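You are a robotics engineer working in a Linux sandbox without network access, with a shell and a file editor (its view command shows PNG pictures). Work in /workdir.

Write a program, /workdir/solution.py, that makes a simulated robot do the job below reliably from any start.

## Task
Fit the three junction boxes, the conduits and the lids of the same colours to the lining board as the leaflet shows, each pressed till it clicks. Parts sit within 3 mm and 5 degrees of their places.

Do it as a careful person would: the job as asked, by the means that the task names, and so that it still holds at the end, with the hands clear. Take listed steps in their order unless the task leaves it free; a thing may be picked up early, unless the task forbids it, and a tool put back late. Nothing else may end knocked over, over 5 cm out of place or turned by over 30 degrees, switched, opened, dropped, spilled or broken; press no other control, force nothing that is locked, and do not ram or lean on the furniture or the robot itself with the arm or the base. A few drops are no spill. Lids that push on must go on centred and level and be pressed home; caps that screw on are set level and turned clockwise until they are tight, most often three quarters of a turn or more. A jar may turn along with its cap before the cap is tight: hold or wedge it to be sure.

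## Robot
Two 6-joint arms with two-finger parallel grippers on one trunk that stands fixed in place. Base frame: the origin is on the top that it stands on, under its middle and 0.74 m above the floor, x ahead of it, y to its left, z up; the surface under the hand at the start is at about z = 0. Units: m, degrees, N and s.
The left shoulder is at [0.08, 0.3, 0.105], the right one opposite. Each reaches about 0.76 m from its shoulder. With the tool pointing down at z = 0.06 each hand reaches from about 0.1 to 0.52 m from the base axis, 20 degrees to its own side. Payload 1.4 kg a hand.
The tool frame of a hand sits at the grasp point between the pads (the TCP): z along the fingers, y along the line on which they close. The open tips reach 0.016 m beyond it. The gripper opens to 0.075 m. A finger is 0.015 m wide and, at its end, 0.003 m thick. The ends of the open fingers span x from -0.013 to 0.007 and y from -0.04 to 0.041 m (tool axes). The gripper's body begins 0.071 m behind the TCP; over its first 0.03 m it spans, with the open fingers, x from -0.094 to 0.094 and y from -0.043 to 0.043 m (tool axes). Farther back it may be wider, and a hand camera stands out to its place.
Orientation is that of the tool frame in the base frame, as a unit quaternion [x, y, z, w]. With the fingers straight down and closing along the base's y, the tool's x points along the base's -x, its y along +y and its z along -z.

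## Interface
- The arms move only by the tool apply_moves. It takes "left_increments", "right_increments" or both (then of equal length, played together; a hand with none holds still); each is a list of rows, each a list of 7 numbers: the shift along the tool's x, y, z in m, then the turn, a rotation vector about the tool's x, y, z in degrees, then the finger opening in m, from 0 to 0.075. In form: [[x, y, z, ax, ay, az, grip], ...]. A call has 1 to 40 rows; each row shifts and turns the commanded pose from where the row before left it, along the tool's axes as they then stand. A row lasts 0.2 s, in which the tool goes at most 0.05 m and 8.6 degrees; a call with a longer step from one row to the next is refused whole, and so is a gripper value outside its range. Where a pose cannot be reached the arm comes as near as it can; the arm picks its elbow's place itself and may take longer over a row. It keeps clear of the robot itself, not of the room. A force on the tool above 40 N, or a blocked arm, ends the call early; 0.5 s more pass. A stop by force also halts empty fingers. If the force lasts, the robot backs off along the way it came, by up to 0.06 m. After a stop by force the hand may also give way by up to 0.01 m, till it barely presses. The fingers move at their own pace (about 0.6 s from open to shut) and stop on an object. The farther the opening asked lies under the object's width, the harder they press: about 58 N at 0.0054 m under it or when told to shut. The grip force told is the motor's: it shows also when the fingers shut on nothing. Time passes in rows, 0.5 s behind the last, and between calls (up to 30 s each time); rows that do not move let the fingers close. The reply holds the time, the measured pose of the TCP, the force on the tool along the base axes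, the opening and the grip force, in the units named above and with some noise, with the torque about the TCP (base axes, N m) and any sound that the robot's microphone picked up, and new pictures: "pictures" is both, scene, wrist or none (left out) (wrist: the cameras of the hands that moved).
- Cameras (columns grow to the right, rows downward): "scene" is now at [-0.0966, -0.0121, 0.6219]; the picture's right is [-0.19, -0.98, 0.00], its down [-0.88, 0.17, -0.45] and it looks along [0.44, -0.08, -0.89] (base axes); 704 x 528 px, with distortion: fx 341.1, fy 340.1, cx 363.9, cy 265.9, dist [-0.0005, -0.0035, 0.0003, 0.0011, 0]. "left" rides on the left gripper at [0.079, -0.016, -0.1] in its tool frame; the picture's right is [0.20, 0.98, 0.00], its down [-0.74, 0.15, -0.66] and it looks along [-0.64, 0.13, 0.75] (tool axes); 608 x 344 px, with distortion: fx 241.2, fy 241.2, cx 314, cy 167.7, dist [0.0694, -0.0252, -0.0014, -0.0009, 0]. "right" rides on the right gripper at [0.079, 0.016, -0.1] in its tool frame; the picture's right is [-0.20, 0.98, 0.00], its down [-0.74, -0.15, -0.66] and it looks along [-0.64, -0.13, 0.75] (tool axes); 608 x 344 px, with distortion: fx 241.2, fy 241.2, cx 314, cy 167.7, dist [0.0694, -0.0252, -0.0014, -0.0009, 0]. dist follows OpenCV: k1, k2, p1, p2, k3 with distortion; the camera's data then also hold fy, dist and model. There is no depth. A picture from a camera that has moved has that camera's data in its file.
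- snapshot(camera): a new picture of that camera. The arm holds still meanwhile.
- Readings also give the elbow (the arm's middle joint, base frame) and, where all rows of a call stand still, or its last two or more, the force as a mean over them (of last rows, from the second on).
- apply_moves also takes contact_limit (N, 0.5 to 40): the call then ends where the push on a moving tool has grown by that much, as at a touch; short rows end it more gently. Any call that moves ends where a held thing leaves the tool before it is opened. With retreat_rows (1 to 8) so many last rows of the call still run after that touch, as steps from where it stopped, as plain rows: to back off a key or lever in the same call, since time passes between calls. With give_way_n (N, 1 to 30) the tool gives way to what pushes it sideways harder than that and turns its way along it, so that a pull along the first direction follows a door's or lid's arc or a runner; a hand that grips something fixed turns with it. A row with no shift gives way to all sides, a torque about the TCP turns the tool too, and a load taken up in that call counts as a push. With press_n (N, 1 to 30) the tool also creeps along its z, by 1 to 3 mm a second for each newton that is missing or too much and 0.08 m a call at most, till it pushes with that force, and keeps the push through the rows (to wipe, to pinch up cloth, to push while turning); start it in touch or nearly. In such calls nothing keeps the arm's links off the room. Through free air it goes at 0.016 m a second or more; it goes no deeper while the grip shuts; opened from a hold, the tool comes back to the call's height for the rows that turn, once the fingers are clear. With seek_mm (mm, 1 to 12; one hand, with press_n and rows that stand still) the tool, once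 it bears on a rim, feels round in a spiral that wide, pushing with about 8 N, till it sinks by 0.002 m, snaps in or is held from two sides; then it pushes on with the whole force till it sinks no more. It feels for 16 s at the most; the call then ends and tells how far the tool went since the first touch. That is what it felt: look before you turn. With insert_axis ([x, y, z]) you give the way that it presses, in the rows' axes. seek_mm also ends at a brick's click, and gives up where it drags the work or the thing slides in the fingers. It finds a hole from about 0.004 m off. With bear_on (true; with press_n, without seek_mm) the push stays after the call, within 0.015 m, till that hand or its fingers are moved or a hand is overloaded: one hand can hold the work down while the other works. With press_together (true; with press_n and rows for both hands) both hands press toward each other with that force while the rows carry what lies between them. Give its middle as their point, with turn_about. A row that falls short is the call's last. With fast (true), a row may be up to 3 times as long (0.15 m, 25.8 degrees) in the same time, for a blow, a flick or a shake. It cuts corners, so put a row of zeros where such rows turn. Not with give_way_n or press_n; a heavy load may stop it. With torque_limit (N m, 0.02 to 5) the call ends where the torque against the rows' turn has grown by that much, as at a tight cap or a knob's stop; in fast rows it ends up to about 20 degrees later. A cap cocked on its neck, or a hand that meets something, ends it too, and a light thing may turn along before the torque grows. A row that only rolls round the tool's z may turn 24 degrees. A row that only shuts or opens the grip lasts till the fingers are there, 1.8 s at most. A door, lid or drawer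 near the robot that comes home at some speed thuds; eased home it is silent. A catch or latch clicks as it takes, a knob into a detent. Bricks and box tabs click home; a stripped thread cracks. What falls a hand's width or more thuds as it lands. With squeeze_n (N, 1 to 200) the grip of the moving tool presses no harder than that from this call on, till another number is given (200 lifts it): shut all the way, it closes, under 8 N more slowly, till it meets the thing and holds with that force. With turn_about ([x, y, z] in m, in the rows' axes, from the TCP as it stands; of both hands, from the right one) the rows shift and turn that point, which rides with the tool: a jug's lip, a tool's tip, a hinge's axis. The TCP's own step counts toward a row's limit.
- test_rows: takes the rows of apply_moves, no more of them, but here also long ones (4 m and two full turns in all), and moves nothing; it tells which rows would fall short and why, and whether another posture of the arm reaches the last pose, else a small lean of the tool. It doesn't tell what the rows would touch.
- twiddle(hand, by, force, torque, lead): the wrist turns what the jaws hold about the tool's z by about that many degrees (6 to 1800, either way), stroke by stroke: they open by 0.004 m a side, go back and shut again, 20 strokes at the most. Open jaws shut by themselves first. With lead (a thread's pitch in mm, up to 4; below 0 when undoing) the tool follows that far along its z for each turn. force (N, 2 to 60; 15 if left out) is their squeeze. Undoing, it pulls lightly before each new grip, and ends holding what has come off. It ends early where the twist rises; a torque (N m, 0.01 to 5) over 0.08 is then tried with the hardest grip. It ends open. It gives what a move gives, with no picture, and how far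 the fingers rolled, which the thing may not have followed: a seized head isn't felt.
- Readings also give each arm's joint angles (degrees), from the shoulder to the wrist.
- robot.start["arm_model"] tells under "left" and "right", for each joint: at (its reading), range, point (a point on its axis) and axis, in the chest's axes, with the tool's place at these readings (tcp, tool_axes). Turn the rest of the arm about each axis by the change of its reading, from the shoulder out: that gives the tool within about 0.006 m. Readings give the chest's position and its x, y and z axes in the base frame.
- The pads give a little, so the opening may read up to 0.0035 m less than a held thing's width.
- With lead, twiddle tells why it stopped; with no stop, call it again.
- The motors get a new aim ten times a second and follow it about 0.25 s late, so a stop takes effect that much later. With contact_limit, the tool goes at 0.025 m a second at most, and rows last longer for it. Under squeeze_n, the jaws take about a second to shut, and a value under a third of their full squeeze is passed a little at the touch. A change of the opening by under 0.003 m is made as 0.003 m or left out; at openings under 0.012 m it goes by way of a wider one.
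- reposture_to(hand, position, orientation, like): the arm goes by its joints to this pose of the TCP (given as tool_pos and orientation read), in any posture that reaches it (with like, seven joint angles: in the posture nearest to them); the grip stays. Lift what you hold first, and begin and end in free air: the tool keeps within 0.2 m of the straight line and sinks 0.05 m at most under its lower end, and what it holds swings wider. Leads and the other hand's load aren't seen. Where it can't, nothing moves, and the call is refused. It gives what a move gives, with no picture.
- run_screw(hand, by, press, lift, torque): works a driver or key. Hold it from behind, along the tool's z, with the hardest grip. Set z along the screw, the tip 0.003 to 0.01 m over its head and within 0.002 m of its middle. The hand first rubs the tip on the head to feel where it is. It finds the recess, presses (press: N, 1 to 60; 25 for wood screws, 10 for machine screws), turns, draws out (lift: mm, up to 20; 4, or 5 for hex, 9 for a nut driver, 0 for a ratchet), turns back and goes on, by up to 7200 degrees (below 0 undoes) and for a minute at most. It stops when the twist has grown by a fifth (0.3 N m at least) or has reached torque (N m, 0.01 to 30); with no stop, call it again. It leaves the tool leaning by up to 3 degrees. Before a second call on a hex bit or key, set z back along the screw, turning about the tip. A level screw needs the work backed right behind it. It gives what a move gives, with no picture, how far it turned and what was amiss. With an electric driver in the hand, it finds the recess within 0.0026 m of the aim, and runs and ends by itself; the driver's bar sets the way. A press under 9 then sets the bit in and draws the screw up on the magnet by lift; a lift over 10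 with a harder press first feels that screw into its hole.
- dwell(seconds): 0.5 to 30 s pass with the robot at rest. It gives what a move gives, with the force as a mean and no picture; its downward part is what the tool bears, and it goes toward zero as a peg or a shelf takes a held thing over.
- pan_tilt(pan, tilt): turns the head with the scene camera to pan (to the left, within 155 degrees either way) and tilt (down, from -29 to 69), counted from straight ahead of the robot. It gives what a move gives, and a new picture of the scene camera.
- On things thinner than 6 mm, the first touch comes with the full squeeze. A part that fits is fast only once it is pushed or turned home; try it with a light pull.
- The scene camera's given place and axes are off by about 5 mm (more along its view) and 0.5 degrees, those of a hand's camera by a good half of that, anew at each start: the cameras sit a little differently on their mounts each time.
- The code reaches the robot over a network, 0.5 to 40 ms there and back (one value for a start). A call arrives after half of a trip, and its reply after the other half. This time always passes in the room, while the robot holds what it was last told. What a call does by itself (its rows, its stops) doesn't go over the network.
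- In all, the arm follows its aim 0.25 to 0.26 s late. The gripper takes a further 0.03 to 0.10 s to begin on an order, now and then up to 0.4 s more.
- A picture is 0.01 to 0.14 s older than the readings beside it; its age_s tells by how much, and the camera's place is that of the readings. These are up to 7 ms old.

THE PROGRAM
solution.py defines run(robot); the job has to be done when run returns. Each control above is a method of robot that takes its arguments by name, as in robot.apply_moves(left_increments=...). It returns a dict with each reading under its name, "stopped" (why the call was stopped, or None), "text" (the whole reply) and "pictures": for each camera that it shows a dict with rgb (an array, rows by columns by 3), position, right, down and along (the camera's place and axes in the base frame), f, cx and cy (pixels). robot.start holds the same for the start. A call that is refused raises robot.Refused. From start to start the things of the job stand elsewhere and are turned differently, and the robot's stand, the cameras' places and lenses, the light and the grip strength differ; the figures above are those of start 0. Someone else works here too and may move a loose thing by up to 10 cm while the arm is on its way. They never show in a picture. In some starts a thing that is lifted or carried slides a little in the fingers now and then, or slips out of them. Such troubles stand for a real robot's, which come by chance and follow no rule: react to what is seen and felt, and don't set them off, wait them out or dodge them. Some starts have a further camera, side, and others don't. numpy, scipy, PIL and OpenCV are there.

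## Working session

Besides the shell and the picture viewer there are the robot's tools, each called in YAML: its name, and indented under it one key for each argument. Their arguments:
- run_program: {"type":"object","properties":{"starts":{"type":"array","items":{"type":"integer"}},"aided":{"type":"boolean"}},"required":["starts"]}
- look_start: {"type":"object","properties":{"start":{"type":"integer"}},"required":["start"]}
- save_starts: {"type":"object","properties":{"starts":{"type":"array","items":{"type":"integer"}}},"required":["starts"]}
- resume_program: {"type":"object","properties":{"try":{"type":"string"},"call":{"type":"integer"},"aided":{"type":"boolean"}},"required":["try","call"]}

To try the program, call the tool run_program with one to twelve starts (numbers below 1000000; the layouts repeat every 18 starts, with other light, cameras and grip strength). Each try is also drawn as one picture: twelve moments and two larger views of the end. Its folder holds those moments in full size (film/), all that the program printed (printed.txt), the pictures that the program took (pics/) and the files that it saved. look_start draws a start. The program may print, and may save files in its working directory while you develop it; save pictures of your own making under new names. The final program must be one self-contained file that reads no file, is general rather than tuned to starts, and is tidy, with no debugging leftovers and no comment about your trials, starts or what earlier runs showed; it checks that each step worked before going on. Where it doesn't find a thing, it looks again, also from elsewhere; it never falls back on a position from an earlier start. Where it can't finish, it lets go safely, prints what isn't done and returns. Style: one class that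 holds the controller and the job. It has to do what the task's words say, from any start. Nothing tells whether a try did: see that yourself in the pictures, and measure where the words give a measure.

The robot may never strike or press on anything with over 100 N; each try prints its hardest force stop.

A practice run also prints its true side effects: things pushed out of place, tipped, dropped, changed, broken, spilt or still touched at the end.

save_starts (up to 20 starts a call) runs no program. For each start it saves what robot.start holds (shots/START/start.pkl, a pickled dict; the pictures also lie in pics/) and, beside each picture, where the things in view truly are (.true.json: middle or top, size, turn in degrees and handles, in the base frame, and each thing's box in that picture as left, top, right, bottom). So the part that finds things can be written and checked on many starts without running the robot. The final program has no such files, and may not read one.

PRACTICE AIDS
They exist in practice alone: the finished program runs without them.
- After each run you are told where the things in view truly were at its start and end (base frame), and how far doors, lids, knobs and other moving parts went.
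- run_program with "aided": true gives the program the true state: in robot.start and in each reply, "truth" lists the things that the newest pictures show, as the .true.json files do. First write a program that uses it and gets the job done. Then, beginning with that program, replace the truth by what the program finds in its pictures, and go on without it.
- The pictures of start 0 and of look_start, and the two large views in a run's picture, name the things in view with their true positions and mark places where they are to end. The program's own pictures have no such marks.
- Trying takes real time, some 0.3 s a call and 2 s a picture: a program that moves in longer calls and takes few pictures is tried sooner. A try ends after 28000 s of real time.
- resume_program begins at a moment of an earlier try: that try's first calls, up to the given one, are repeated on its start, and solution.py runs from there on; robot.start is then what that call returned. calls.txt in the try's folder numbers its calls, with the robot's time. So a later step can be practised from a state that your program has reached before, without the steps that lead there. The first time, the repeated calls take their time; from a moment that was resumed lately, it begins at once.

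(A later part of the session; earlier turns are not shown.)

```bash
cd /workdir; ls; wc -l src/*.py dev/*.py; cat src/a_geometry.py
```

```text
__pycache__
dev
mk
pics
runs
shots
solution.py
src
start0
view
   134 src/a_geometry.py
   189 src/b_models.py
   223 src/c_vision.py
   145 src/d_head.py
   146 src/e_survey.py
   119 src/f_motion.py
    62 src/g_plan.py
   106 src/h_handle.py
    24 dev/ba.py
   100 dev/base.py
    60 dev/e1.py
    26 dev/e2.py
    20 dev/e3.py
    18 dev/e4.py
     7 dev/e5.py
    35 dev/kin0.py
    26 dev/lib.py
    47 dev/mod.py
    13 dev/mont.py
    25 dev/ov.py
    13 dev/r1.py
    14 dev/r2.py
    18 dev/t1.py
    36 dev/t10.py
    12 dev/t11.py
    10 dev/t12.py
    27 dev/t13.py
    18 dev/t14.py
     4 dev/t15.py
    13 dev/t16.py
    12 dev/t17.py
    15 dev/t18.py
     9 dev/t19.py
    16 dev/t2.py
    25 dev/t20.py
    10 dev/t21.py
    13 dev/t22.py
    16 dev/t23.py
    26 dev/t24.py
    12 dev/t25.py
    37 dev/t3.py
    28 dev/t4.py
    37 dev/t5.py
    18 dev/t6.py
    23 dev/t7.py
    20 dev/t8.py
    14 dev/t9.py
   150 dev/vis.py
    61 dev/z_dev.py
  2232 total
"""Fit the junction boxes, conduits and lids to the lining board.

Lengths are in metres and angles in degrees, except in the shape models, which are in
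millimetres. Poses are 4x4 matrices; most helpers also take stacks of them.
"""
from functools import lru_cache, partial
from types import SimpleNamespace

import cv2
import numpy as np
from scipy.spatial import ConvexHull
from scipy.spatial.transform import Rotation

# ---------------------------------------------------------------- poses

inv = np.linalg.inv
norm = partial(np.linalg.norm, axis=-1)


def shift(x=0.0, y=0.0, z=0.0):
    offset = np.stack(np.broadcast_arrays(x, y, z), -1)
    pose = np.zeros(offset.shape[:-1] + (4, 4)) + np.eye(4)
    pose[..., :3, 3] = offset
    return pose


def turn(axis, degrees):
    angle, i, j = np.radians(degrees), (axis + 1) % 3, (axis + 2) % 3
    pose = np.zeros(np.shape(angle) + (4, 4)) + np.eye(4)
    pose[..., i, i] = pose[..., j, j] = np.cos(angle)
    pose[..., j, i], pose[..., i, j] = np.sin(angle), -np.sin(angle)
    return pose


rx, ry, rz = (partial(turn, axis) for axis in range(3))


def twist(step):
    """The pose of a shift followed by a rotation vector (radians)."""
    step = np.asarray(step, float)
    pose = shift(step[..., 0], step[..., 1], step[..., 2])
    pose[..., :3, :3] = Rotation.from_rotvec(step[..., 3:]).as_matrix()
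    return pose


def between(a, b):
    """The twist, in the axes of a, that leads from pose a to pose b."""
    step = inv(a) @ b
    return np.concatenate([step[..., :3, 3], Rotation.from_matrix(step[..., :3, :3]).as_rotvec()], -1)


def apart(a, b):
    """Distance and angle between two poses."""
    step = between(a, b)
    return norm(step[..., :3]), np.degrees(norm(step[..., 3:]))


def move(pose, points):
    return points @ pose[..., :3, :3].swapaxes(-1, -2) + pose[..., None, :3, 3]


def spread(millimetres, degrees):
    """Covariance of a twist with these standard deviations."""
    return np.diag(np.r_[np.ones(3) * millimetres / 1000, np.radians(np.ones(3) * degrees)] ** 2)


def carried(doubt, frame):
    """A twist covariance given in `frame` (a pose in some body), as it shows at the body's origin."""
    slopes = between(np.eye(4), frame @ twist(1e-5 * np.eye(6)) @ inv(frame)).T / 1e-5
    return slopes @ doubt @ slopes.T


def ramp(value, low, high):
    return np.clip((value - low) / (high - low), 0, 1)


# ---------------------------------------------------------------- arms
# Joints: azimuth, shoulder, elbow, wrist pitch, wrist side tilt, roll.

SIDE = {'left': 1.0, 'right': -1.0}
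DOWN = np.diag([-1.0, 1.0, -1.0, 1.0])
UPPER_ARM, FOREARM, WRIST, HAND = 0.264, (0.245, 0.0, 0.06), 0.074, (-0.044, 0.0, -0.1663)
LOWEST = np.array([-140.0, -80, 28, -82, -80, -112])
HIGHEST = np.array([140.0, 110, 168, 83, 80, 112])


def links(hand, joints):
    """Frames of the shoulder, elbow, both wrist joints and the tool."""
    q = np.moveaxis(np.asarray(joints, float), -1, 0)
    shoulder = shift(0.06, 0.3 * SIDE[hand], 0.105) @ rz(q[0]) @ shift(0.02) @ ry(q[1])
    elbow = shoulder @ shift(z=UPPER_ARM) @ ry(q[2] - 90)
    pitch = elbow @ shift(*FOREARM) @ ry(q[3] - 90)
    side = pitch @ shift(z=-WRIST) @ rx(q[4])
    return shoulder, elbow, pitch, side, side @ rz(q[5]) @ shift(*HAND) @ DOWN


def forward(hand, joints):
    return links(hand, joints)[-1]


def inverse(hand, tool):
    """Elbow-up joint angles of a tool pose; NaN where it is out of reach."""
    x, y, z = np.moveaxis((tool @ shift(*HAND))[..., :3, 3] - (0.06, 0.3 * SIDE[hand], 0.105), -1, 0)
    azimuth = np.degrees(np.arctan2(y, x))
    along = (rz(-azimuth) @ tool)[..., :3, 2]
    side, lean = np.degrees(np.arcsin(np.clip(along[..., 1], -1, 1))), np.arctan2(along[..., 0], -along[..., 2])
    out, up = np.hypot(x, y) - WRIST * np.sin(lean) - 0.02, z + WRIST * np.cos(lean)
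    span = np.hypot(out, up)
    cosine = (UPPER_ARM ** 2 + span ** 2 - norm(FOREARM) ** 2) / (2 * UPPER_ARM * span)
    shoulder = np.arctan2(out, up) - np.arccos(np.where(abs(cosine) < 0.995, cosine, np.nan))
    forearm = np.arctan2(out - UPPER_ARM * np.sin(shoulder), up - UPPER_ARM * np.cos(shoulder))
    forearm = np.degrees(forearm + np.arctan2(FOREARM[2], FOREARM[0]))
    shoulder, lean = np.degrees(shoulder), np.degrees(lean)
    rest = rx(-side) @ ry(lean) @ rz(-azimuth) @ tool @ DOWN
    roll = np.degrees(np.arctan2(rest[..., 1, 0], rest[..., 0, 0]))
    return np.stack([azimuth, shoulder, forearm - shoulder, 180 - lean - forearm, side, roll], -1)


def arm_spheres(hand, joints):
    """Centres of spheres that cover the forearm and the wrist."""
    _, elbow, pitch, side, _ = (frame[..., :3, 3] for frame in links(hand, joints))
    return np.stack([side, *np.linspace(pitch, elbow, 6)], -2)


def raised(joints, degrees):
    """The same posture with the whole arm swung up at the shoulder."""
    return joints - np.multiply.outer(degrees, (0, 1, 0, 0, 0, 0))


def slack(joints):
    """Degrees left to the nearest joint limit."""
    return np.nan_to_num(np.minimum(joints - LOWEST, HIGHEST - joints), nan=-99).min(-1)
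```

```bash
cd /workdir; cat src/b_models.py
```

```text
# ---------------------------------------------------------------- shapes
# A model is a union of convex solids, each given by its corners and its material.

ORANGE, BLUE, GREEN, WOOD, DARK, PALE, METAL, BACKGROUND = range(8)
COLOURS = {ORANGE: 'orange', BLUE: 'blue', GREEN: 'green'}
TABLE = ((-0.05, 0.74), (-0.9, 0.92))
BOARD_TOP = 0.040
HOLES = {ORANGE: (-70, 130), BLUE: (-70, -130), GREEN: (70, -130)}
NOTCHES = {ORANGE: (270,), BLUE: (0, 90), GREEN: (90, 180)}
CLIPS = ((-70, 75, 0), (-70, -75, 0), (70, -75, 0), (70, 173.5, 0), (-25, -130, 90), (25, -130, 90))
# Length, middle and heading of each conduit on the board.
CONDUITS = {'short': (104, 0, -130, 0), 'medium': (224, -70, 0, 90), 'long': (292, 70, 34, 90)}
# Sections of a finger: z, front x, back x, thickness.
FINGER = np.array([(15, 6, -4.6, 2.7), (3, 6.4, -15, 3.8), (-22, 8.8, -32, 8), (-44, 9.2, -53, 17), (-60, 8.3, -86, 28)])


def block(x0, x1, y0, y1, z0, z1):
    return np.array([(x, y, z) for x in (x0, x1) for y in (y0, y1) for z in (z0, z1)], float)


def square(half, z0, z1):
    return block(-half, half, -half, half, z0, z1)


def cylinder(radius, z0, z1):
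    angles = np.arange(24) * np.pi / 12
    return np.array([(radius * np.cos(a), radius * np.sin(a), z) for a in angles for z in (z0, z1)])


def build(solids, spacing=2.5):
    """Face planes for ray casting, points along the edges, and bounding boxes."""
    planes, counts, edges = [], [], []
    for corners, _ in solids:
        hull = ConvexHull(corners)
        faces = hull.equations
        distinct = faces[np.unique(faces.round(4) + 0.0, axis=0, return_index=True)[1]]
        planes.append(distinct * (1, 1, 1, 0.001))
        counts.append(len(distinct))
        for i, triangle in enumerate(hull.simplices):
            for corner, j in enumerate(hull.neighbors[i]):
                if j > i and faces[i, :3] @ faces[j, :3] < 0.9999:
                    a, b = corners[np.delete(triangle, corner)]
                    count = max(1, round(norm(b - a) / spacing))
                    edges += [((a + (b - a) * (k + 0.5) / count) / 1000, (b - a) / norm(b - a), faces[i, :3], faces[j, :3])
                              for k in range(count)]
    points, tangents, left, right = np.array(edges).swapaxes(0, 1)
    return SimpleNamespace(
        planes=np.vstack(planes), first=np.cumsum(counts) - counts, owner=np.repeat(np.arange(len(solids)), counts),
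        materials=np.array([material for _, material in solids]), points=points, tangents=tangents, left=left, right=right,
        corners=np.vstack([corners for corners, _ in solids]) / 1000,
        bounds=np.array([(corners.min(0), corners.max(0)) for corners, _ in solids]) / 1000)


def board_model():
    """Origin: middle of the top face."""
    half, solids = 24.2, []
    for x, holes in ((-70, (-130, 130)), (70, (-130,))):
        cuts = [-200] + [y + side * half for y in holes for side in (-1, 1)] + [200]
        solids += [(block(x - half, x + half, y0, y1, -15, 0), WOOD) for y0, y1 in zip(cuts[::2], cuts[1::2])]
    solids += [(block(x0, x1, -200, 200, -15, 0), WOOD) for x0, x1 in ((-115, -70 - half), (half - 70, 70 - half), (70 + half, 115))]
    solids += [(block(-115, 115, y - 20, y + 20, -40, -15), WOOD) for y in (-180, 0, 180)]
    for colour, (x, y) in HOLES.items():
        solids.append((block(x - 20, x + 20, np.sign(y) * 167, np.sign(y) * 179, 0, 0.3), colour))
    cheek = np.array([(x, y, z) for x, z in ((10.5, 0), (14.5, 0), (14.5, 34), (12.6, 34), (10.5, 29)) for y in (-7, 7)])
    for x, y, heading in CLIPS:
        place = shift(x, y) @ rz(heading)
        solids += [(move(place, corners), METAL) for corners in (block(-10.5, 10.5, -7, 7, 0, 12.5), cheek, cheek * (-1, 1, 1))]
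    solids.append((block(55.5, 84.5, 180.5, 185.6, 0, 34), METAL))
    solids += [(block(x - 12, x + 12, 200 * side, 222 * side, -40, -37), METAL) for x in (-70, 70) for side in (-1, 1)]
    return build(solids)


def rack_model():
    solids = [block(-40, 40, -88, 88, 0, 3)]
    for x in (-34, 34):
        solids.append(block(x - 6, x + 6, -88, 88, 0, 12))
        solids += [block(x - 6, x + 6, y - 2.5, y + 2.5, 12, 23) for slot in (-56, 4, 66) for y in (slot - 13, slot + 13)]
    return build([(corners, WOOD) for corners in solids])


def leaflet_model():
    """The sheet leans back; it is cut into strips so that its bounding boxes hug it."""
    steps = np.linspace(0, 1, 13)
    strips = [np.array([(x, y, 265 * t) for t in pair for x in (142 * t - 92, 96) for y in (-211, 211)]) for pair in zip(steps, steps[1:])]
    return build([(corners, PALE) for corners in strips], 8)


def box_model(colour):
    """Origin: where the body rests on the board. Each notch has a stop for its conduit behind it."""
    solids = [square(23.4, -12, 0), square(28, 0, 3)]
    cheek = np.array([(x, y, z) for x in (24.6, 28) for y, z in ((11, 0), (28, 0), (28, 41), (12.8, 41), (11, 37.6))])
    notched = [cheek, cheek * (1, -1, 1), block(24.6, 28, -11, 11, 0, 11.6), block(14.4, 17.5, -4, 4, 0, 28)]
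    for heading in (0, 90, 180, 270):
        wall = notched if heading in NOTCHES[colour] else [block(24.6, 28, -28, 28, 0, 41)]
        solids += [move(rz(heading), corners) for corners in wall]
    return build([(corners, colour) for corners in solids])


def lid_model(colour):
    """Origin: where the plate rests on the box."""
    return build([(corners, colour) for corners in (square(23.8, -5, 0), square(28, 0, 3), cylinder(7.8, 3, 23))])


def conduit_model(length):
    """Origin: the middle, with x along the axis."""
    return build([(move(ry(90), cylinder(10, -length / 2, length / 2)), PALE)])


def stand_model():
    """The arms' feet and shoulders and the camera mast, in the base frame."""
    solids = [np.vstack([square(25, 0, 1), square(25, 449, 450) - (175, 0, 0)]), square(45, 0, 35)]
    for y in (-300, 300):
        solids += [block(15, 105, y - 45, y + 45, 0, 170), block(22, 98, y - 102, y + 102, 0, 8)]
    return build([(corners, DARK) for corners in solids], 50)


def finger_sections(gap):
    return np.array([[(front, 0, z), (front, thick, z), (0.7 * back + 0.3 * front, 0.8 * thick, z), (back, 0, z)]
                     for z, front, back, thick in FINGER]) + (0, gap / 2, 0)


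@lru_cache(maxsize=None)
def finger_model(gap):
    rings = finger_sections(gap)
    return build([(np.vstack(pair) * (1, side, 1), DARK) for pair in zip(rings, rings[1:]) for side in (-1, 1)])


PALM = build([(block(-96, 7, -70, 70, -130, -60), DARK)], 50)
LINKS = [build([(corners, DARK)], 50) for corners in (
    square(42, -40, 300), block(-40, 270, -38, 38, -35, 95), square(42, -110, 35), square(42, -110, 0), block(-96, 100, -70, 70, -130, 15))]


def hand_spheres(hand, gap):
    """Centres and radii of spheres that cover a hand, in the tool's frame."""
    rings = finger_sections(1000 * gap)
    rings = np.vstack([np.linspace(a, b, 3, endpoint=False) for a, b in zip(rings, rings[1:])] + [rings[-1:]])
    finger = np.concatenate([rings, (rings[:, 1:3] + rings[:, 2:]) / 2], 1).reshape(-1, 3)
    spheres = [(*point, 0) for point in np.vstack([finger, finger * (1, -1, 1)])]
    spheres += [(x, y, -84, 22) for x in (-76, -44, -12) for y in (-24, 0, 24)] + [(-44, 0, z, 33) for z in (-115, -145, -175)]
    spheres += [(79, -16 * SIDE[hand], -106, 20), (48, -10 * SIDE[hand], -108, 16), (18, 0, -108, 16)]
    return np.array(spheres) / 1000


def clearance(things, points, radii, most=0.03, table=True):
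    """The least distance from each set of spheres to the table and to the things' bounding boxes."""
    radii = np.broadcast_to(radii, points.shape[:-1]).ravel()
    gaps = np.minimum(points[..., 2].ravel() - radii, most) if table else np.full(len(radii), most)
    for thing in things:
        local, (low, high) = move(inv(thing.pose), points.reshape(-1, 3)), thing.model.bounds.swapaxes(0, 1)
        near = np.flatnonzero(np.maximum(low.min(0) - local, local - high.max(0)).max(1) < gaps + radii)
        for a, b in zip(low, high):
            out = np.maximum(a - local[near], local[near] - b)
            gaps[near] = np.minimum(gaps[near], norm(np.maximum(out, 0)) + np.minimum(out.max(1), 0) - radii[near])
    return gaps.reshape(points.shape[:-1]).min(-1)


def grasp_poses(floor, headings, tilts, places=(0,)):
    """Tool poses in a part's frame with the pads over `places` along x and the lowest fingertip corner at `floor`."""
    poses = []
    for turned in (rz(heading) @ ry(-tilt) @ DOWN for heading in headings for tilt in tilts):
        lowest = move(turned, finger_sections(0)[:, ::3].reshape(-1, 3))[:, 2].min()
        x, y, _ = move(turned, np.array([-1.5, 0, 10]))[0]
        poses += [shift((place - x) / 1000, -y / 1000, (floor - lowest) / 1000) @ turned for place in places]
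    return np.array(poses)


def make_parts():
    """The parts in the leaflet's order. `alike` lists the turns that leave a part the same."""
    tilts, parts = np.arange(-24, 49, 8), []
    for colour, (x, y) in HOLES.items():
        parts.append(dict(name=COLOURS[colour] + ' box', kind='box', material=colour, model=box_model(colour), width=0.056,
                          seat=shift(x / 1000, y / 1000), rest=0.012, hover=0.052, entry=0.012, alike=rz([0]),
                          turns=rz([0, 90, 180, 270]), play=spread(2, 2),
                          grasps=grasp_poses(3.5, (0, 90, 180, 270), tilts)))
    for name, (length, x, y, heading) in CONDUITS.items():
        places = np.arange(-7, 8) * length / 20
        parts.append(dict(name=name + ' conduit', kind='conduit', material=PALE, model=conduit_model(length), width=0.020,
                          seat=shift(x / 1000, y / 1000, 0.0225) @ rz(heading), rest=0.010, hover=0.040, entry=0.018, length=length / 1000,
                          alike=(rz([[0], [180]]) @ rx(np.arange(-30, 31, 10))).reshape(-1, 4, 4),
                          turns=rz([0]), play=spread((3, 1, 2), (0.01, 2, 1)),
                          grasps=grasp_poses(-7, (0,), tilts[1:-1], places)))
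    for colour, (x, y) in HOLES.items():
        parts.append(dict(name=COLOURS[colour] + ' lid', kind='lid', material=colour, model=lid_model(colour), width=0.0156,
                          seat=shift(x / 1000, y / 1000, 0.041), rest=0.005, hover=0.040, entry=0.005, alike=rz([0, 90, 180, 270]),
                          turns=rz([0]), play=spread(1.5, (1, 2, 3)),
                          grasps=grasp_poses(6, range(0, 90, 15), tilts)))
    return [SimpleNamespace(pose=None, doubt=None, holder=None, grasp=None, fitted=False, **part) for part in parts]
```

```bash
cd /workdir; cat src/c_vision.py src/d_head.py
```

```text
# ---------------------------------------------------------------- pictures
# A scene is a list of (model, pose in the camera's frame); the thing sought comes first.


def prepare(shot, camera):
    """A picture with its lens data and, for each material, how much each pixel looks like it."""
    rgb = shot['rgb'].astype(np.float32)
    level = np.log(cv2.GaussianBlur(rgb, (0, 0), 0.8) + 6)
    level[..., 0] += 0.08 * ramp(rgb[..., 0], 244, 254) * (rgb[..., 1] < 200)
    red, blue, light = level[..., 0] - level[..., 1], level[..., 2] - level[..., 1], level.mean(2)
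    exposed = (light > 3.5) & (light < 5.5)
    for radius in (0.25, 0.15, 0.08, 0.06):
        grey = exposed & (np.hypot(red, blue) < radius)
        if grey.any():
            red, blue = red - np.median(red[grey]), blue - np.median(blue[grey])
    looks = np.zeros((8,) + light.shape, np.float32)
    looks[ORANGE] = np.maximum(ramp(red, 0.32, 0.45), ramp(red + 0.6 * blue, 0.09, 0.17) * ramp(red, 0.12, 0.22))
    looks[ORANGE] *= ramp(-blue - 0.25 * red, 0, 0.06)
    looks[BLUE] = ramp(blue - red, 0.2, 0.45) * ramp(blue, 0.08, 0.2)
    looks[GREEN] = ramp(-red, 0.12, 0.35) * ramp(-blue, 0.05, 0.2)
    looks[WOOD] = ramp(red - blue, 0.08, 0.25) * ramp(red, -0.1, 0) * ramp(-blue - 0.25 * red, -0.06, 0) * (1 - looks[ORANGE])
    looks[DARK] = 1.6 * ramp(-light, -5.1, -3.5)
    axes, _, back = np.linalg.svd(np.array([shot['right'], shot['down'], shot['along']]).T)
    given = shift(*shot['position'])
    given[:3, :3] = axes @ back
    lens = np.array([[shot['f'], 0, shot['cx']], [0, shot.get('fy', shot['f']), shot['cy']], [0, 0, 1.0]])
    return SimpleNamespace(camera=camera, given=given, lens=lens, distortion=np.array(shot.get('dist', [0.0] * 5), float),
                           size=np.array(light.shape[::-1]), looks=looks, light=light, warmth=red - blue,
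                           sharp=np.log(cv2.GaussianBlur(rgb, (0, 0), 0.6) + 20))


def project(picture, points):
    k1, k2, p1, p2, k3 = picture.distortion.tolist()
    depth = np.maximum(points[..., 2], 1e-3)
    x, y = points[..., 0] / depth, points[..., 1] / depth
    r = np.minimum(x * x + y * y, 3.0)
    gain = 1 + r * (k1 + r * (k2 + r * k3))
    x, y = x * gain + 2 * p1 * x * y + p2 * (r + 2 * x * x), y * gain + p1 * (r + 2 * y * y) + 2 * p2 * x * y
    return np.stack([x, y], -1) * picture.lens.diagonal()[:2] + picture.lens[:2, 2]


def rays(picture, pixels):
    pixels = np.asarray(pixels, float).reshape(-1, 1, 2)
    flat = cv2.undistortPoints(pixels, picture.lens, picture.distortion).reshape(-1, 2)
    return np.c_[flat, np.ones(len(flat))]


def inside(picture, pixels, border=0):
    return ((pixels > border) & (pixels < picture.size - 1 - border)).all(-1)


def sample(image, pixels):
    return cv2.remap(image, pixels.astype(np.float32), None, cv2.INTER_LINEAR, borderMode=cv2.BORDER_REPLICATE)


def disc(width):
    return cv2.getStructuringElement(cv2.MORPH_ELLIPSE, (width, width))


def ridges(light, cell):
    """How much each cell of a plan view looks like a light strip no wider than a conduit."""
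    return ramp(cv2.morphologyEx(light, cv2.MORPH_TOPHAT, disc(2 * round(0.015 / cell) + 1)), 0.03, 0.15)


def plan_view(pictures, height, cell, area=TABLE):
    """A grid over the table at this height, and a function that resamples one image a picture on it."""
    grid = np.stack(np.meshgrid(np.arange(*area[0], cell), np.arange(*area[1], cell), height, indexing='ij'), -1)[:, :, 0]
    pixels = [project(picture, move(inv(picture.pose), grid)) for picture in pictures]
    off_centre = np.array([abs(2 * at / picture.size - 1).max(-1) for picture, at in zip(pictures, pixels)])

    def resample(images):
        layers = np.array([sample(image.astype(np.float32), at) for image, at in zip(images, pixels)])
        return np.take_along_axis(layers, off_centre.argmin(0)[None], 0)[0] * (off_centre.min(0) < 0.99)

    return grid, resample


def best_overlay(views, grid, patches, headings):
    """Score and pose at which weighted rectangles (view, weight, x0, x1, y0, y1) cover the most of plan views."""
    cell, best = 1000 * (grid[1, 0, 0] - grid[0, 0, 0]), (-np.inf, None)
    radius = int(np.hypot(*abs(np.array(patches)[:, 2:].reshape(-1, 2, 2)).max((0, 2))) / cell) + 1
    offsets = np.c_[np.mgrid[-radius:radius + 1, -radius:radius + 1].reshape(2, -1).T * cell, np.zeros((2 * radius + 1) ** 2)]
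    for heading in headings:
        x, y, _ = move(rz(-heading), offsets).T.reshape(3, 2 * radius + 1, -1)
        kernels = np.zeros((len(views),) + x.shape, np.float32)
        for view, weight, x0, x1, y0, y1 in patches:
            kernels[view] += weight * ramp(np.minimum(x - x0, x1 - x), -cell / 2, cell / 2) * ramp(np.minimum(y - y0, y1 - y), -cell / 2, cell / 2)
        score = sum(cv2.filter2D(view, -1, kernel, borderType=cv2.BORDER_CONSTANT) for view, kernel in zip(views, kernels))
        score /= np.maximum(kernels, 0).sum()
        if score.max() > best[0]:
            best = score.max(), shift(*grid.reshape(-1, 3)[score.argmax()]) @ rz(heading)
    return best


def cast(scene, directions):
    """Depth, material, surface normal and scene index of what each ray meets first."""
    count = len(directions)
    depth, material = np.full(count, 9.0), np.full(count, BACKGROUND)
    normal, which = np.zeros((count, 3)), np.full(count, -1)
    units = directions / norm(directions)[:, None]
    for index, (model, pose) in enumerate(scene):
        middle = move(pose, model.corners.mean(0))[0]
        near = np.flatnonzero(norm(np.cross(units, middle)) < norm(move(pose, model.corners) - middle).max())
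        normals = model.planes[:, :3] @ pose[:3, :3].T
        slope = (directions[near] @ normals.T + 1e-12).astype(np.float32)
        reach = (normals @ pose[:3, 3] - model.planes[:, 3]).astype(np.float32) / slope
        entries = np.where(slope < 0, reach, np.float32(-9))
        enter = np.maximum.reduceat(entries, model.first, axis=1)
        leave = np.minimum.reduceat(np.where(slope > 0, reach, np.float32(9)), model.first, axis=1)
        enter[(enter >= leave) | (enter < 0.005)] = 9
        hit = enter.min(1) < depth[near]
        solid, near = enter[hit].argmin(1), near[hit]
        face = np.where(model.owner == solid[:, None], entries[hit], -9).argmax(1)
        depth[near], material[near], normal[near], which[near] = enter[hit].min(1), model.materials[solid], normals[face], index
    return depth, material, normal, which


def render(picture, scene, cell=4):
    """Coarse images of the depth, the material and the scene index that the picture should show."""
    grid = np.mgrid[0:picture.size[0]:cell, 0:picture.size[1]:cell].T
    depth, material, _, which = cast(scene, rays(picture, grid + (cell - 1) / 2))
    return [cv2.resize(image.reshape(grid.shape[:2]).astype(np.float32), tuple(picture.size), interpolation=cv2.INTER_NEAREST)
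            for image in (depth, material, which)]


def visible_edges(picture, scene, most=1500):
    """Points on the first model's edges that should show, with the materials on both sides of them."""
    model, pose = scene[0]
    points, eye = move(pose, model.points), inv(pose)[:3, 3] - model.points
    left, right = (eye * model.left).sum(1) > 0, (eye * model.right).sum(1) > 0
    rounded = (model.left * model.right).sum(1) > 0.9
    pixels = project(picture, points)
    shown = np.flatnonzero(np.where(rounded, left != right, left | right) & inside(picture, pixels, 3)
                           & (norm(points[:, :2]) < 1.7 * points[:, 2]))
    if len(shown) < 10:
        return None
    shown = shown[np.linspace(0, len(shown) - 1, min(most, len(shown))).astype(int)]
    points, pixels = points[shown], pixels[shown]
    along = project(picture, points + 1e-4 * model.tangents[shown] @ pose[:3, :3].T) - pixels
    along /= norm(along)[:, None] + 1e-12
    across = along @ [[0, 1], [-1, 0]]
    probes = pixels + np.array([-1.6, -0.05, 0.05, 1.6])[:, None, None] * across
    depth, material, normal, which = (a.reshape(4, -1, *a.shape[1:]) for a in cast(scene, rays(picture, probes)))
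    nearest = depth[1:3].min(0) - points[:, 2]
    keep = (nearest > -0.0015) & (nearest < 0.002) & (which[1:3] == 0).any(0)
    keep &= (material[1] != material[2]) | ((normal[1] * normal[2]).sum(1) < 0.8) | (abs(depth[1] - depth[2]) > 0.004)
    keep &= (material[0] == material[1]) & (material[2] == material[3]) & (material[1:3] != DARK).any(0)
    if keep.sum() < 10:
        return None
    return SimpleNamespace(points=model.points[shown[keep]], pixels=pixels[keep], along=along[keep], across=across[keep],
                           behind=material[0, keep], ahead=material[3, keep])


def match_edges(picture, edges, reach):
    """For each edge point, how far across it the picture's best edge lies, and how good that is."""
    steps = np.arange(-reach - 2, reach + 2.01, 0.5)
    pixels = edges.pixels[:, None] + steps[:, None] * edges.across[:, None]
    profile = sum(sample(picture.sharp, pixels + k * edges.along[:, None]) for k in (-1.5, 0, 1.5)) / 3
    slope = norm(profile[:, 5:-3] - profile[:, 3:-5])
    looks, rows = np.array([sample(image, pixels) for image in picture.looks]), np.arange(len(pixels))
    behind, ahead = looks[edges.behind, rows], looks[edges.ahead, rows]
    change = (behind - ahead)[:, :-8] - (behind - ahead)[:, 8:]
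    crease = np.where(edges.behind[:, None] <= WOOD, 0.5 * np.minimum(behind[:, :-8], behind[:, 8:]), 0.5)
    unmarked = (edges.behind == edges.ahead) | (np.minimum(edges.behind, edges.ahead) > DARK)
    quality = np.where(unmarked[:, None], crease, ramp(change, 0, 0.67)) * slope / (slope + 0.08) * ramp(slope, 0.015, 0.04)
    quality *= np.exp(-0.5 * (steps[4:-4] / reach) ** 2)
    quality = quality[:, 1:-1] * (slope[:, 1:-1] >= slope[:, :-2]) * (slope[:, 1:-1] > slope[:, 2:])
    best = quality.argmax(1)
    before, at, after = (slope[rows, best + k] for k in range(3))
    refinement = 0.25 * np.clip((before - after) / np.minimum(before - 2 * at + after, -1e-6), -1, 1)
    return steps[best + 5] + refinement, quality[rows, best]


def align(picture, scene, doubt, count=1500):
    """Coarse pose of the first model: a random search for where its outline meets changes of material."""
    (model, prior), rng = scene[0], np.random.default_rng(0)
    steps = rng.multivariate_normal(np.zeros(6), doubt, 3 * count)
    best, weights = np.zeros(6), inv(doubt)
    uncovered = (render(picture, scene[1:])[1] != DARK).astype(np.float32)
    for number, width in enumerate((10, 7, 5, 3)):
        edges = visible_edges(picture, [(model, prior @ twist(best))] + scene[1:] * (number > 0))
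        if edges is None:
            break
        material = np.minimum(edges.behind, edges.ahead)
        odds = (edges.behind != edges.ahead) * ((material <= WOOD) + 2.0 * (material < WOOD))
        if np.count_nonzero(odds) < 10:
            break
        chosen = rng.choice(len(odds), min(np.count_nonzero(odds), 250), replace=False, p=odds / odds.sum())
        outward = 0.7 * width * edges.across[chosen] * np.where(edges.behind == material, 1, -1)[chosen, None]
        steps[0] = best
        pixels = project(picture, move(prior @ twist(steps), edges.points[chosen]).astype(np.float32))
        contrast = np.zeros(pixels.shape[:2])
        for kind in set(material[chosen]):
            image, mine = cv2.GaussianBlur(picture.looks[kind], (0, 0), 0.6 * width), material[chosen] == kind
            contrast[:, mine] = sample(image, pixels[:, mine] - outward[mine]) - sample(image, pixels[:, mine] + outward[mine])
        score = (contrast * inside(picture, pixels) * sample(uncovered, pixels)).mean(1) - 0.002 * (steps @ weights * steps).sum(1)
        elite = steps[np.argsort(-score)[:count // 30]]
        best = elite[0]
        steps = rng.choice(elite, count) + rng.multivariate_normal(np.zeros(6), 0.3 * np.cov(elite.T) + 0.002 * doubt, count)
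    return prior @ twist(best)


def track(picture, scene, doubt, start=None, reaches=(6, 4, 2.5, 2)):
    """Fine pose of the first model by a robust fit of its edges, with its covariance and the share that fits."""
    (model, prior), weights = scene[0], inv(doubt)
    pose = prior if start is None else start
    for reach in reaches:
        edges = visible_edges(picture, [(model, pose)] + scene[1:])
        if edges is None:
            return SimpleNamespace(pose=prior, doubt=doubt, fit=0.0, count=0)
        offset, quality = match_edges(picture, edges, reach)
        goal = edges.pixels + offset[:, None] * edges.across
        for scale in (reach / 2, reach / 3.5, max(reach / 6, 0.5)):
            nudged = pose @ twist(np.r_[np.zeros((1, 6)), 1e-5 * np.eye(6)])
            misses = ((goal - project(picture, move(nudged, edges.points))) * edges.across).sum(-1)
            miss, slopes = misses[0], (misses[0] - misses[1:]) / 1e-5
            weighted = slopes * quality / (1 + (miss / scale) ** 2) ** 2 / (1 + scale) ** 2
            information = weighted @ slopes.T + weights
            pose = pose @ twist(np.linalg.solve(information, weighted @ miss - weights @ between(prior, pose)))
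    fit = np.mean((abs(miss) < 1) & (quality > 0.1))
    return SimpleNamespace(pose=pose, doubt=inv(information), fit=fit, count=len(miss))


# ---------------------------------------------------------------- the job

WIDEST = 0.075
TUCKED, PARKED = (-15, 85, 70, 0, 0), (38, 50, 75, 0, 0)
FRICTION = np.array([0.2, 0.65, -0.7, 0.7, 0.5, 0.45])
# The errors of a camera's place: joint offsets, base offset, offset on the hand, and a part that changes with posture.
ARM_DOUBT = np.diag(np.r_[np.square([2, 2.5, 2.5, 3.5, 2.5, 3.5]), np.square([0.006, 0.006, 0.002]),
                          spread(2, 1.5).diagonal(), spread(2.5, 0.5).diagonal()])
DOUBTS = {'left': ARM_DOUBT, 'right': ARM_DOUBT,
          'scene': np.diag(np.r_[np.zeros(9), spread((4, 4, 7), 0.5).diagonal(), spread(1, 0.25).diagonal()])}
ON_TABLE = spread((8, 8, 0.3), (0.1, 0.1, 8))
FIXED = spread(0.01, 0.001)


class Setback(Exception):
    """A step did not work as planned."""


class Fitter:
    """Finds the parts, carries them to the board, presses them home and checks them."""

    def __init__(self, robot):
        self.robot, self.reply = robot, robot.start
        self.aim = {hand: self.reading(hand) for hand in SIDE}
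        self.opening = dict.fromkeys(SIDE, WIDEST)
        self.mount = {hand: inv(self.aim[hand]) @ prepare(robot.start['pictures'][hand], hand).given for hand in SIDE}
        self.fingers = {hand: inv(self.mount[hand]) for hand in SIDE}
        self.error = {camera: np.zeros(21) for camera in ('scene', *SIDE)}
        self.doubt = dict(DOUBTS)
        self.last_place = dict.fromkeys(self.error, np.eye(4))
        self.calibrated, self.parked, self.snaps = set(), set(), 0
        self.board, self.rack, self.leaflet, self.stand = (
            SimpleNamespace(name=name, model=model(), pose=None, doubt=ON_TABLE, holder=None)
            for name, model in (('board', board_model), ('rack', rack_model), ('leaflet', leaflet_model), ('stand', stand_model)))
        self.stand.pose = np.eye(4)
        self.parts = make_parts()

    # ------------------------------------------------------------ where things are

    def reading(self, hand):
        turned = Rotation.from_quat(self.reply[hand + '_orientation']).as_rotvec()
        return twist(np.r_[self.reply[hand + '_tool_pos'], turned])

    def joints(self, hand):
        return inverse(hand, self.reading(hand))

    def camera_pose(self, camera, given, error):
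        """Where a camera that is read to be at `given` truly is, with these errors."""
        offset = twist(error[..., 9:15] + error[..., 15:])
        if camera not in SIDE:
            return given @ offset
        joints = inverse(camera, given @ inv(self.mount[camera])) + error[..., :6]
        return shift(*error[..., 6:9].T) @ forward(camera, joints) @ offset @ inv(self.fingers[camera])

    def tool_offset(self, hand):
        return twist(self.error[hand][9:15] + self.error[hand][15:])

    def tool_pose(self, hand, joints=None):
        """The true pose of the tool at these joint readings."""
        joints, error = self.joints(hand) if joints is None else joints, self.error[hand]
        return shift(*error[6:9]) @ forward(hand, joints + error[:6]) @ self.tool_offset(hand)

    def joints_for(self, hand, tool):
        """The joint readings at which the tool truly has this pose."""
        error = self.error[hand]
        return inverse(hand, shift(*-error[6:9]) @ tool @ inv(self.tool_offset(hand))) - error[:6]

    def standing(self, without=None):
        """Everything whose place is known and that no hand holds."""
        return [thing for thing in (self.board, self.rack, self.leaflet, self.stand, *self.parts)
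                if thing.pose is not None and thing.holder is None and thing is not without]

    def arms(self, pictures):
        """The links of the arms that did not take these pictures."""
        return [SimpleNamespace(model=model, pose=pose) for hand in SIDE if hand != pictures[0].camera
                for model, pose in zip(LINKS, links(hand, self.joints(hand)))]

    def load(self, hand):
        return next((part for part in self.parts if part.holder == hand), None)

    # ------------------------------------------------------------ looking

    def take_picture(self, camera):
        picture = prepare(self.robot.snapshot(camera=camera)['pictures'][camera], camera)
        distance, angle = apart(self.last_place[camera], picture.given)
        kept = np.r_[np.ones(15), np.full(6, 0.98 * np.exp(-distance / 0.25 - angle / 60))]
        self.error[camera], self.doubt[camera] = self.error[camera] * kept, self.doubt[camera] * np.outer(kept, kept)
        self.doubt[camera][15:, 15:] += (1 - kept[-1] ** 2) * DOUBTS[camera][15:, 15:]
        self.last_place[camera] = picture.given
        picture.pose = self.camera_pose(camera, picture.given, self.error[camera])
        return picture

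    def scene(self, picture, without=None):
        """The models that may hide something in this picture."""
        scene, hand = [(thing.model, inv(picture.pose) @ thing.pose) for thing in self.standing(without)], picture.camera
        if hand in SIDE:
            tool, part = self.fingers[hand], self.load(hand)
            scene += [(finger_model(round(1000 * self.reply[hand + '_finger_gap'])), tool), (PALM, tool)]
            if part is not None and part is not without:
                scene.append((part.model, tool @ inv(part.grasp)))
        return scene

    def sight(self, picture, thing, turns=rz([0]), least=0.45):
        """Fit a standing thing's model to a picture, and correct both its pose and the camera's by what is seen."""
        camera = picture.camera
        error, doubt = self.error[camera], self.doubt[camera]
        expected = inv(self.camera_pose(camera, picture.given, error + np.r_[np.zeros((1, 21)), 1e-5 * np.eye(21)])) @ thing.pose
        slopes = between(expected[0], expected[1:]).T / 1e-5
        total, others = slopes @ doubt @ slopes.T + thing.doubt, self.scene(picture, thing)
        rough = align(picture, [(thing.model, expected[0])] + others, total + spread(4, 0.5))
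        fits = [track(picture, [(thing.model, expected[0] @ guess)] + others, carried(total, inv(guess)), rough @ guess)
                for guess in turns]
        best = int(np.argmax([found.fit for found in fits]))
        found, guess = fits[best], turns[best]
        if found.fit < least or found.count < 40:
            return False
        gain, pose = doubt @ slopes.T @ inv(total), thing.pose
        for _ in range(3):
            miss = between(inv(self.camera_pose(camera, picture.given, error)) @ pose, found.pose @ inv(guess))
            error, pose = error + gain @ miss, pose @ twist(thing.doubt @ inv(total) @ miss)
        self.error[camera], self.doubt[camera] = error, doubt - gain @ (total - carried(found.doubt, guess)) @ gain.T
        thing.pose, picture.pose = pose @ guess, self.camera_pose(camera, picture.given, error)
        return True


    def sight_fingers(self, picture):
        """Measure where the fingers are in their camera's view; the camera is least sure along that view."""
        hand = picture.camera
        model, nominal = finger_model(round(1000 * self.reply[hand + '_finger_gap'])), inv(self.mount[hand])
        scene, doubt = [(model, nominal), (PALM, nominal)], carried(spread((2.5, 2.5, 6), 0.3), self.mount[hand])
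        found = max((track(picture, scene, doubt, shift(z=depth) @ nominal, (10, 6, 4, 2.5, 2))
                     for depth in (-0.008, 0, 0.008)), key=lambda found: found.fit)
        if found.fit > 0.55:
            self.fingers[hand] = found.pose
        return found.fit > 0.55

    def sight_load(self, picture, part):
        """Correct how a part sits in the hand."""
        tool = self.fingers[picture.camera]
        scene = [(part.model, tool @ inv(part.grasp))] + self.scene(picture, part)
        found = track(picture, scene, part.play, reaches=(10, 6, 4, 2.5, 2))
        if found.fit < 0.45:
            return False
        part.grasp = inv(found.pose) @ tool
        return True
```

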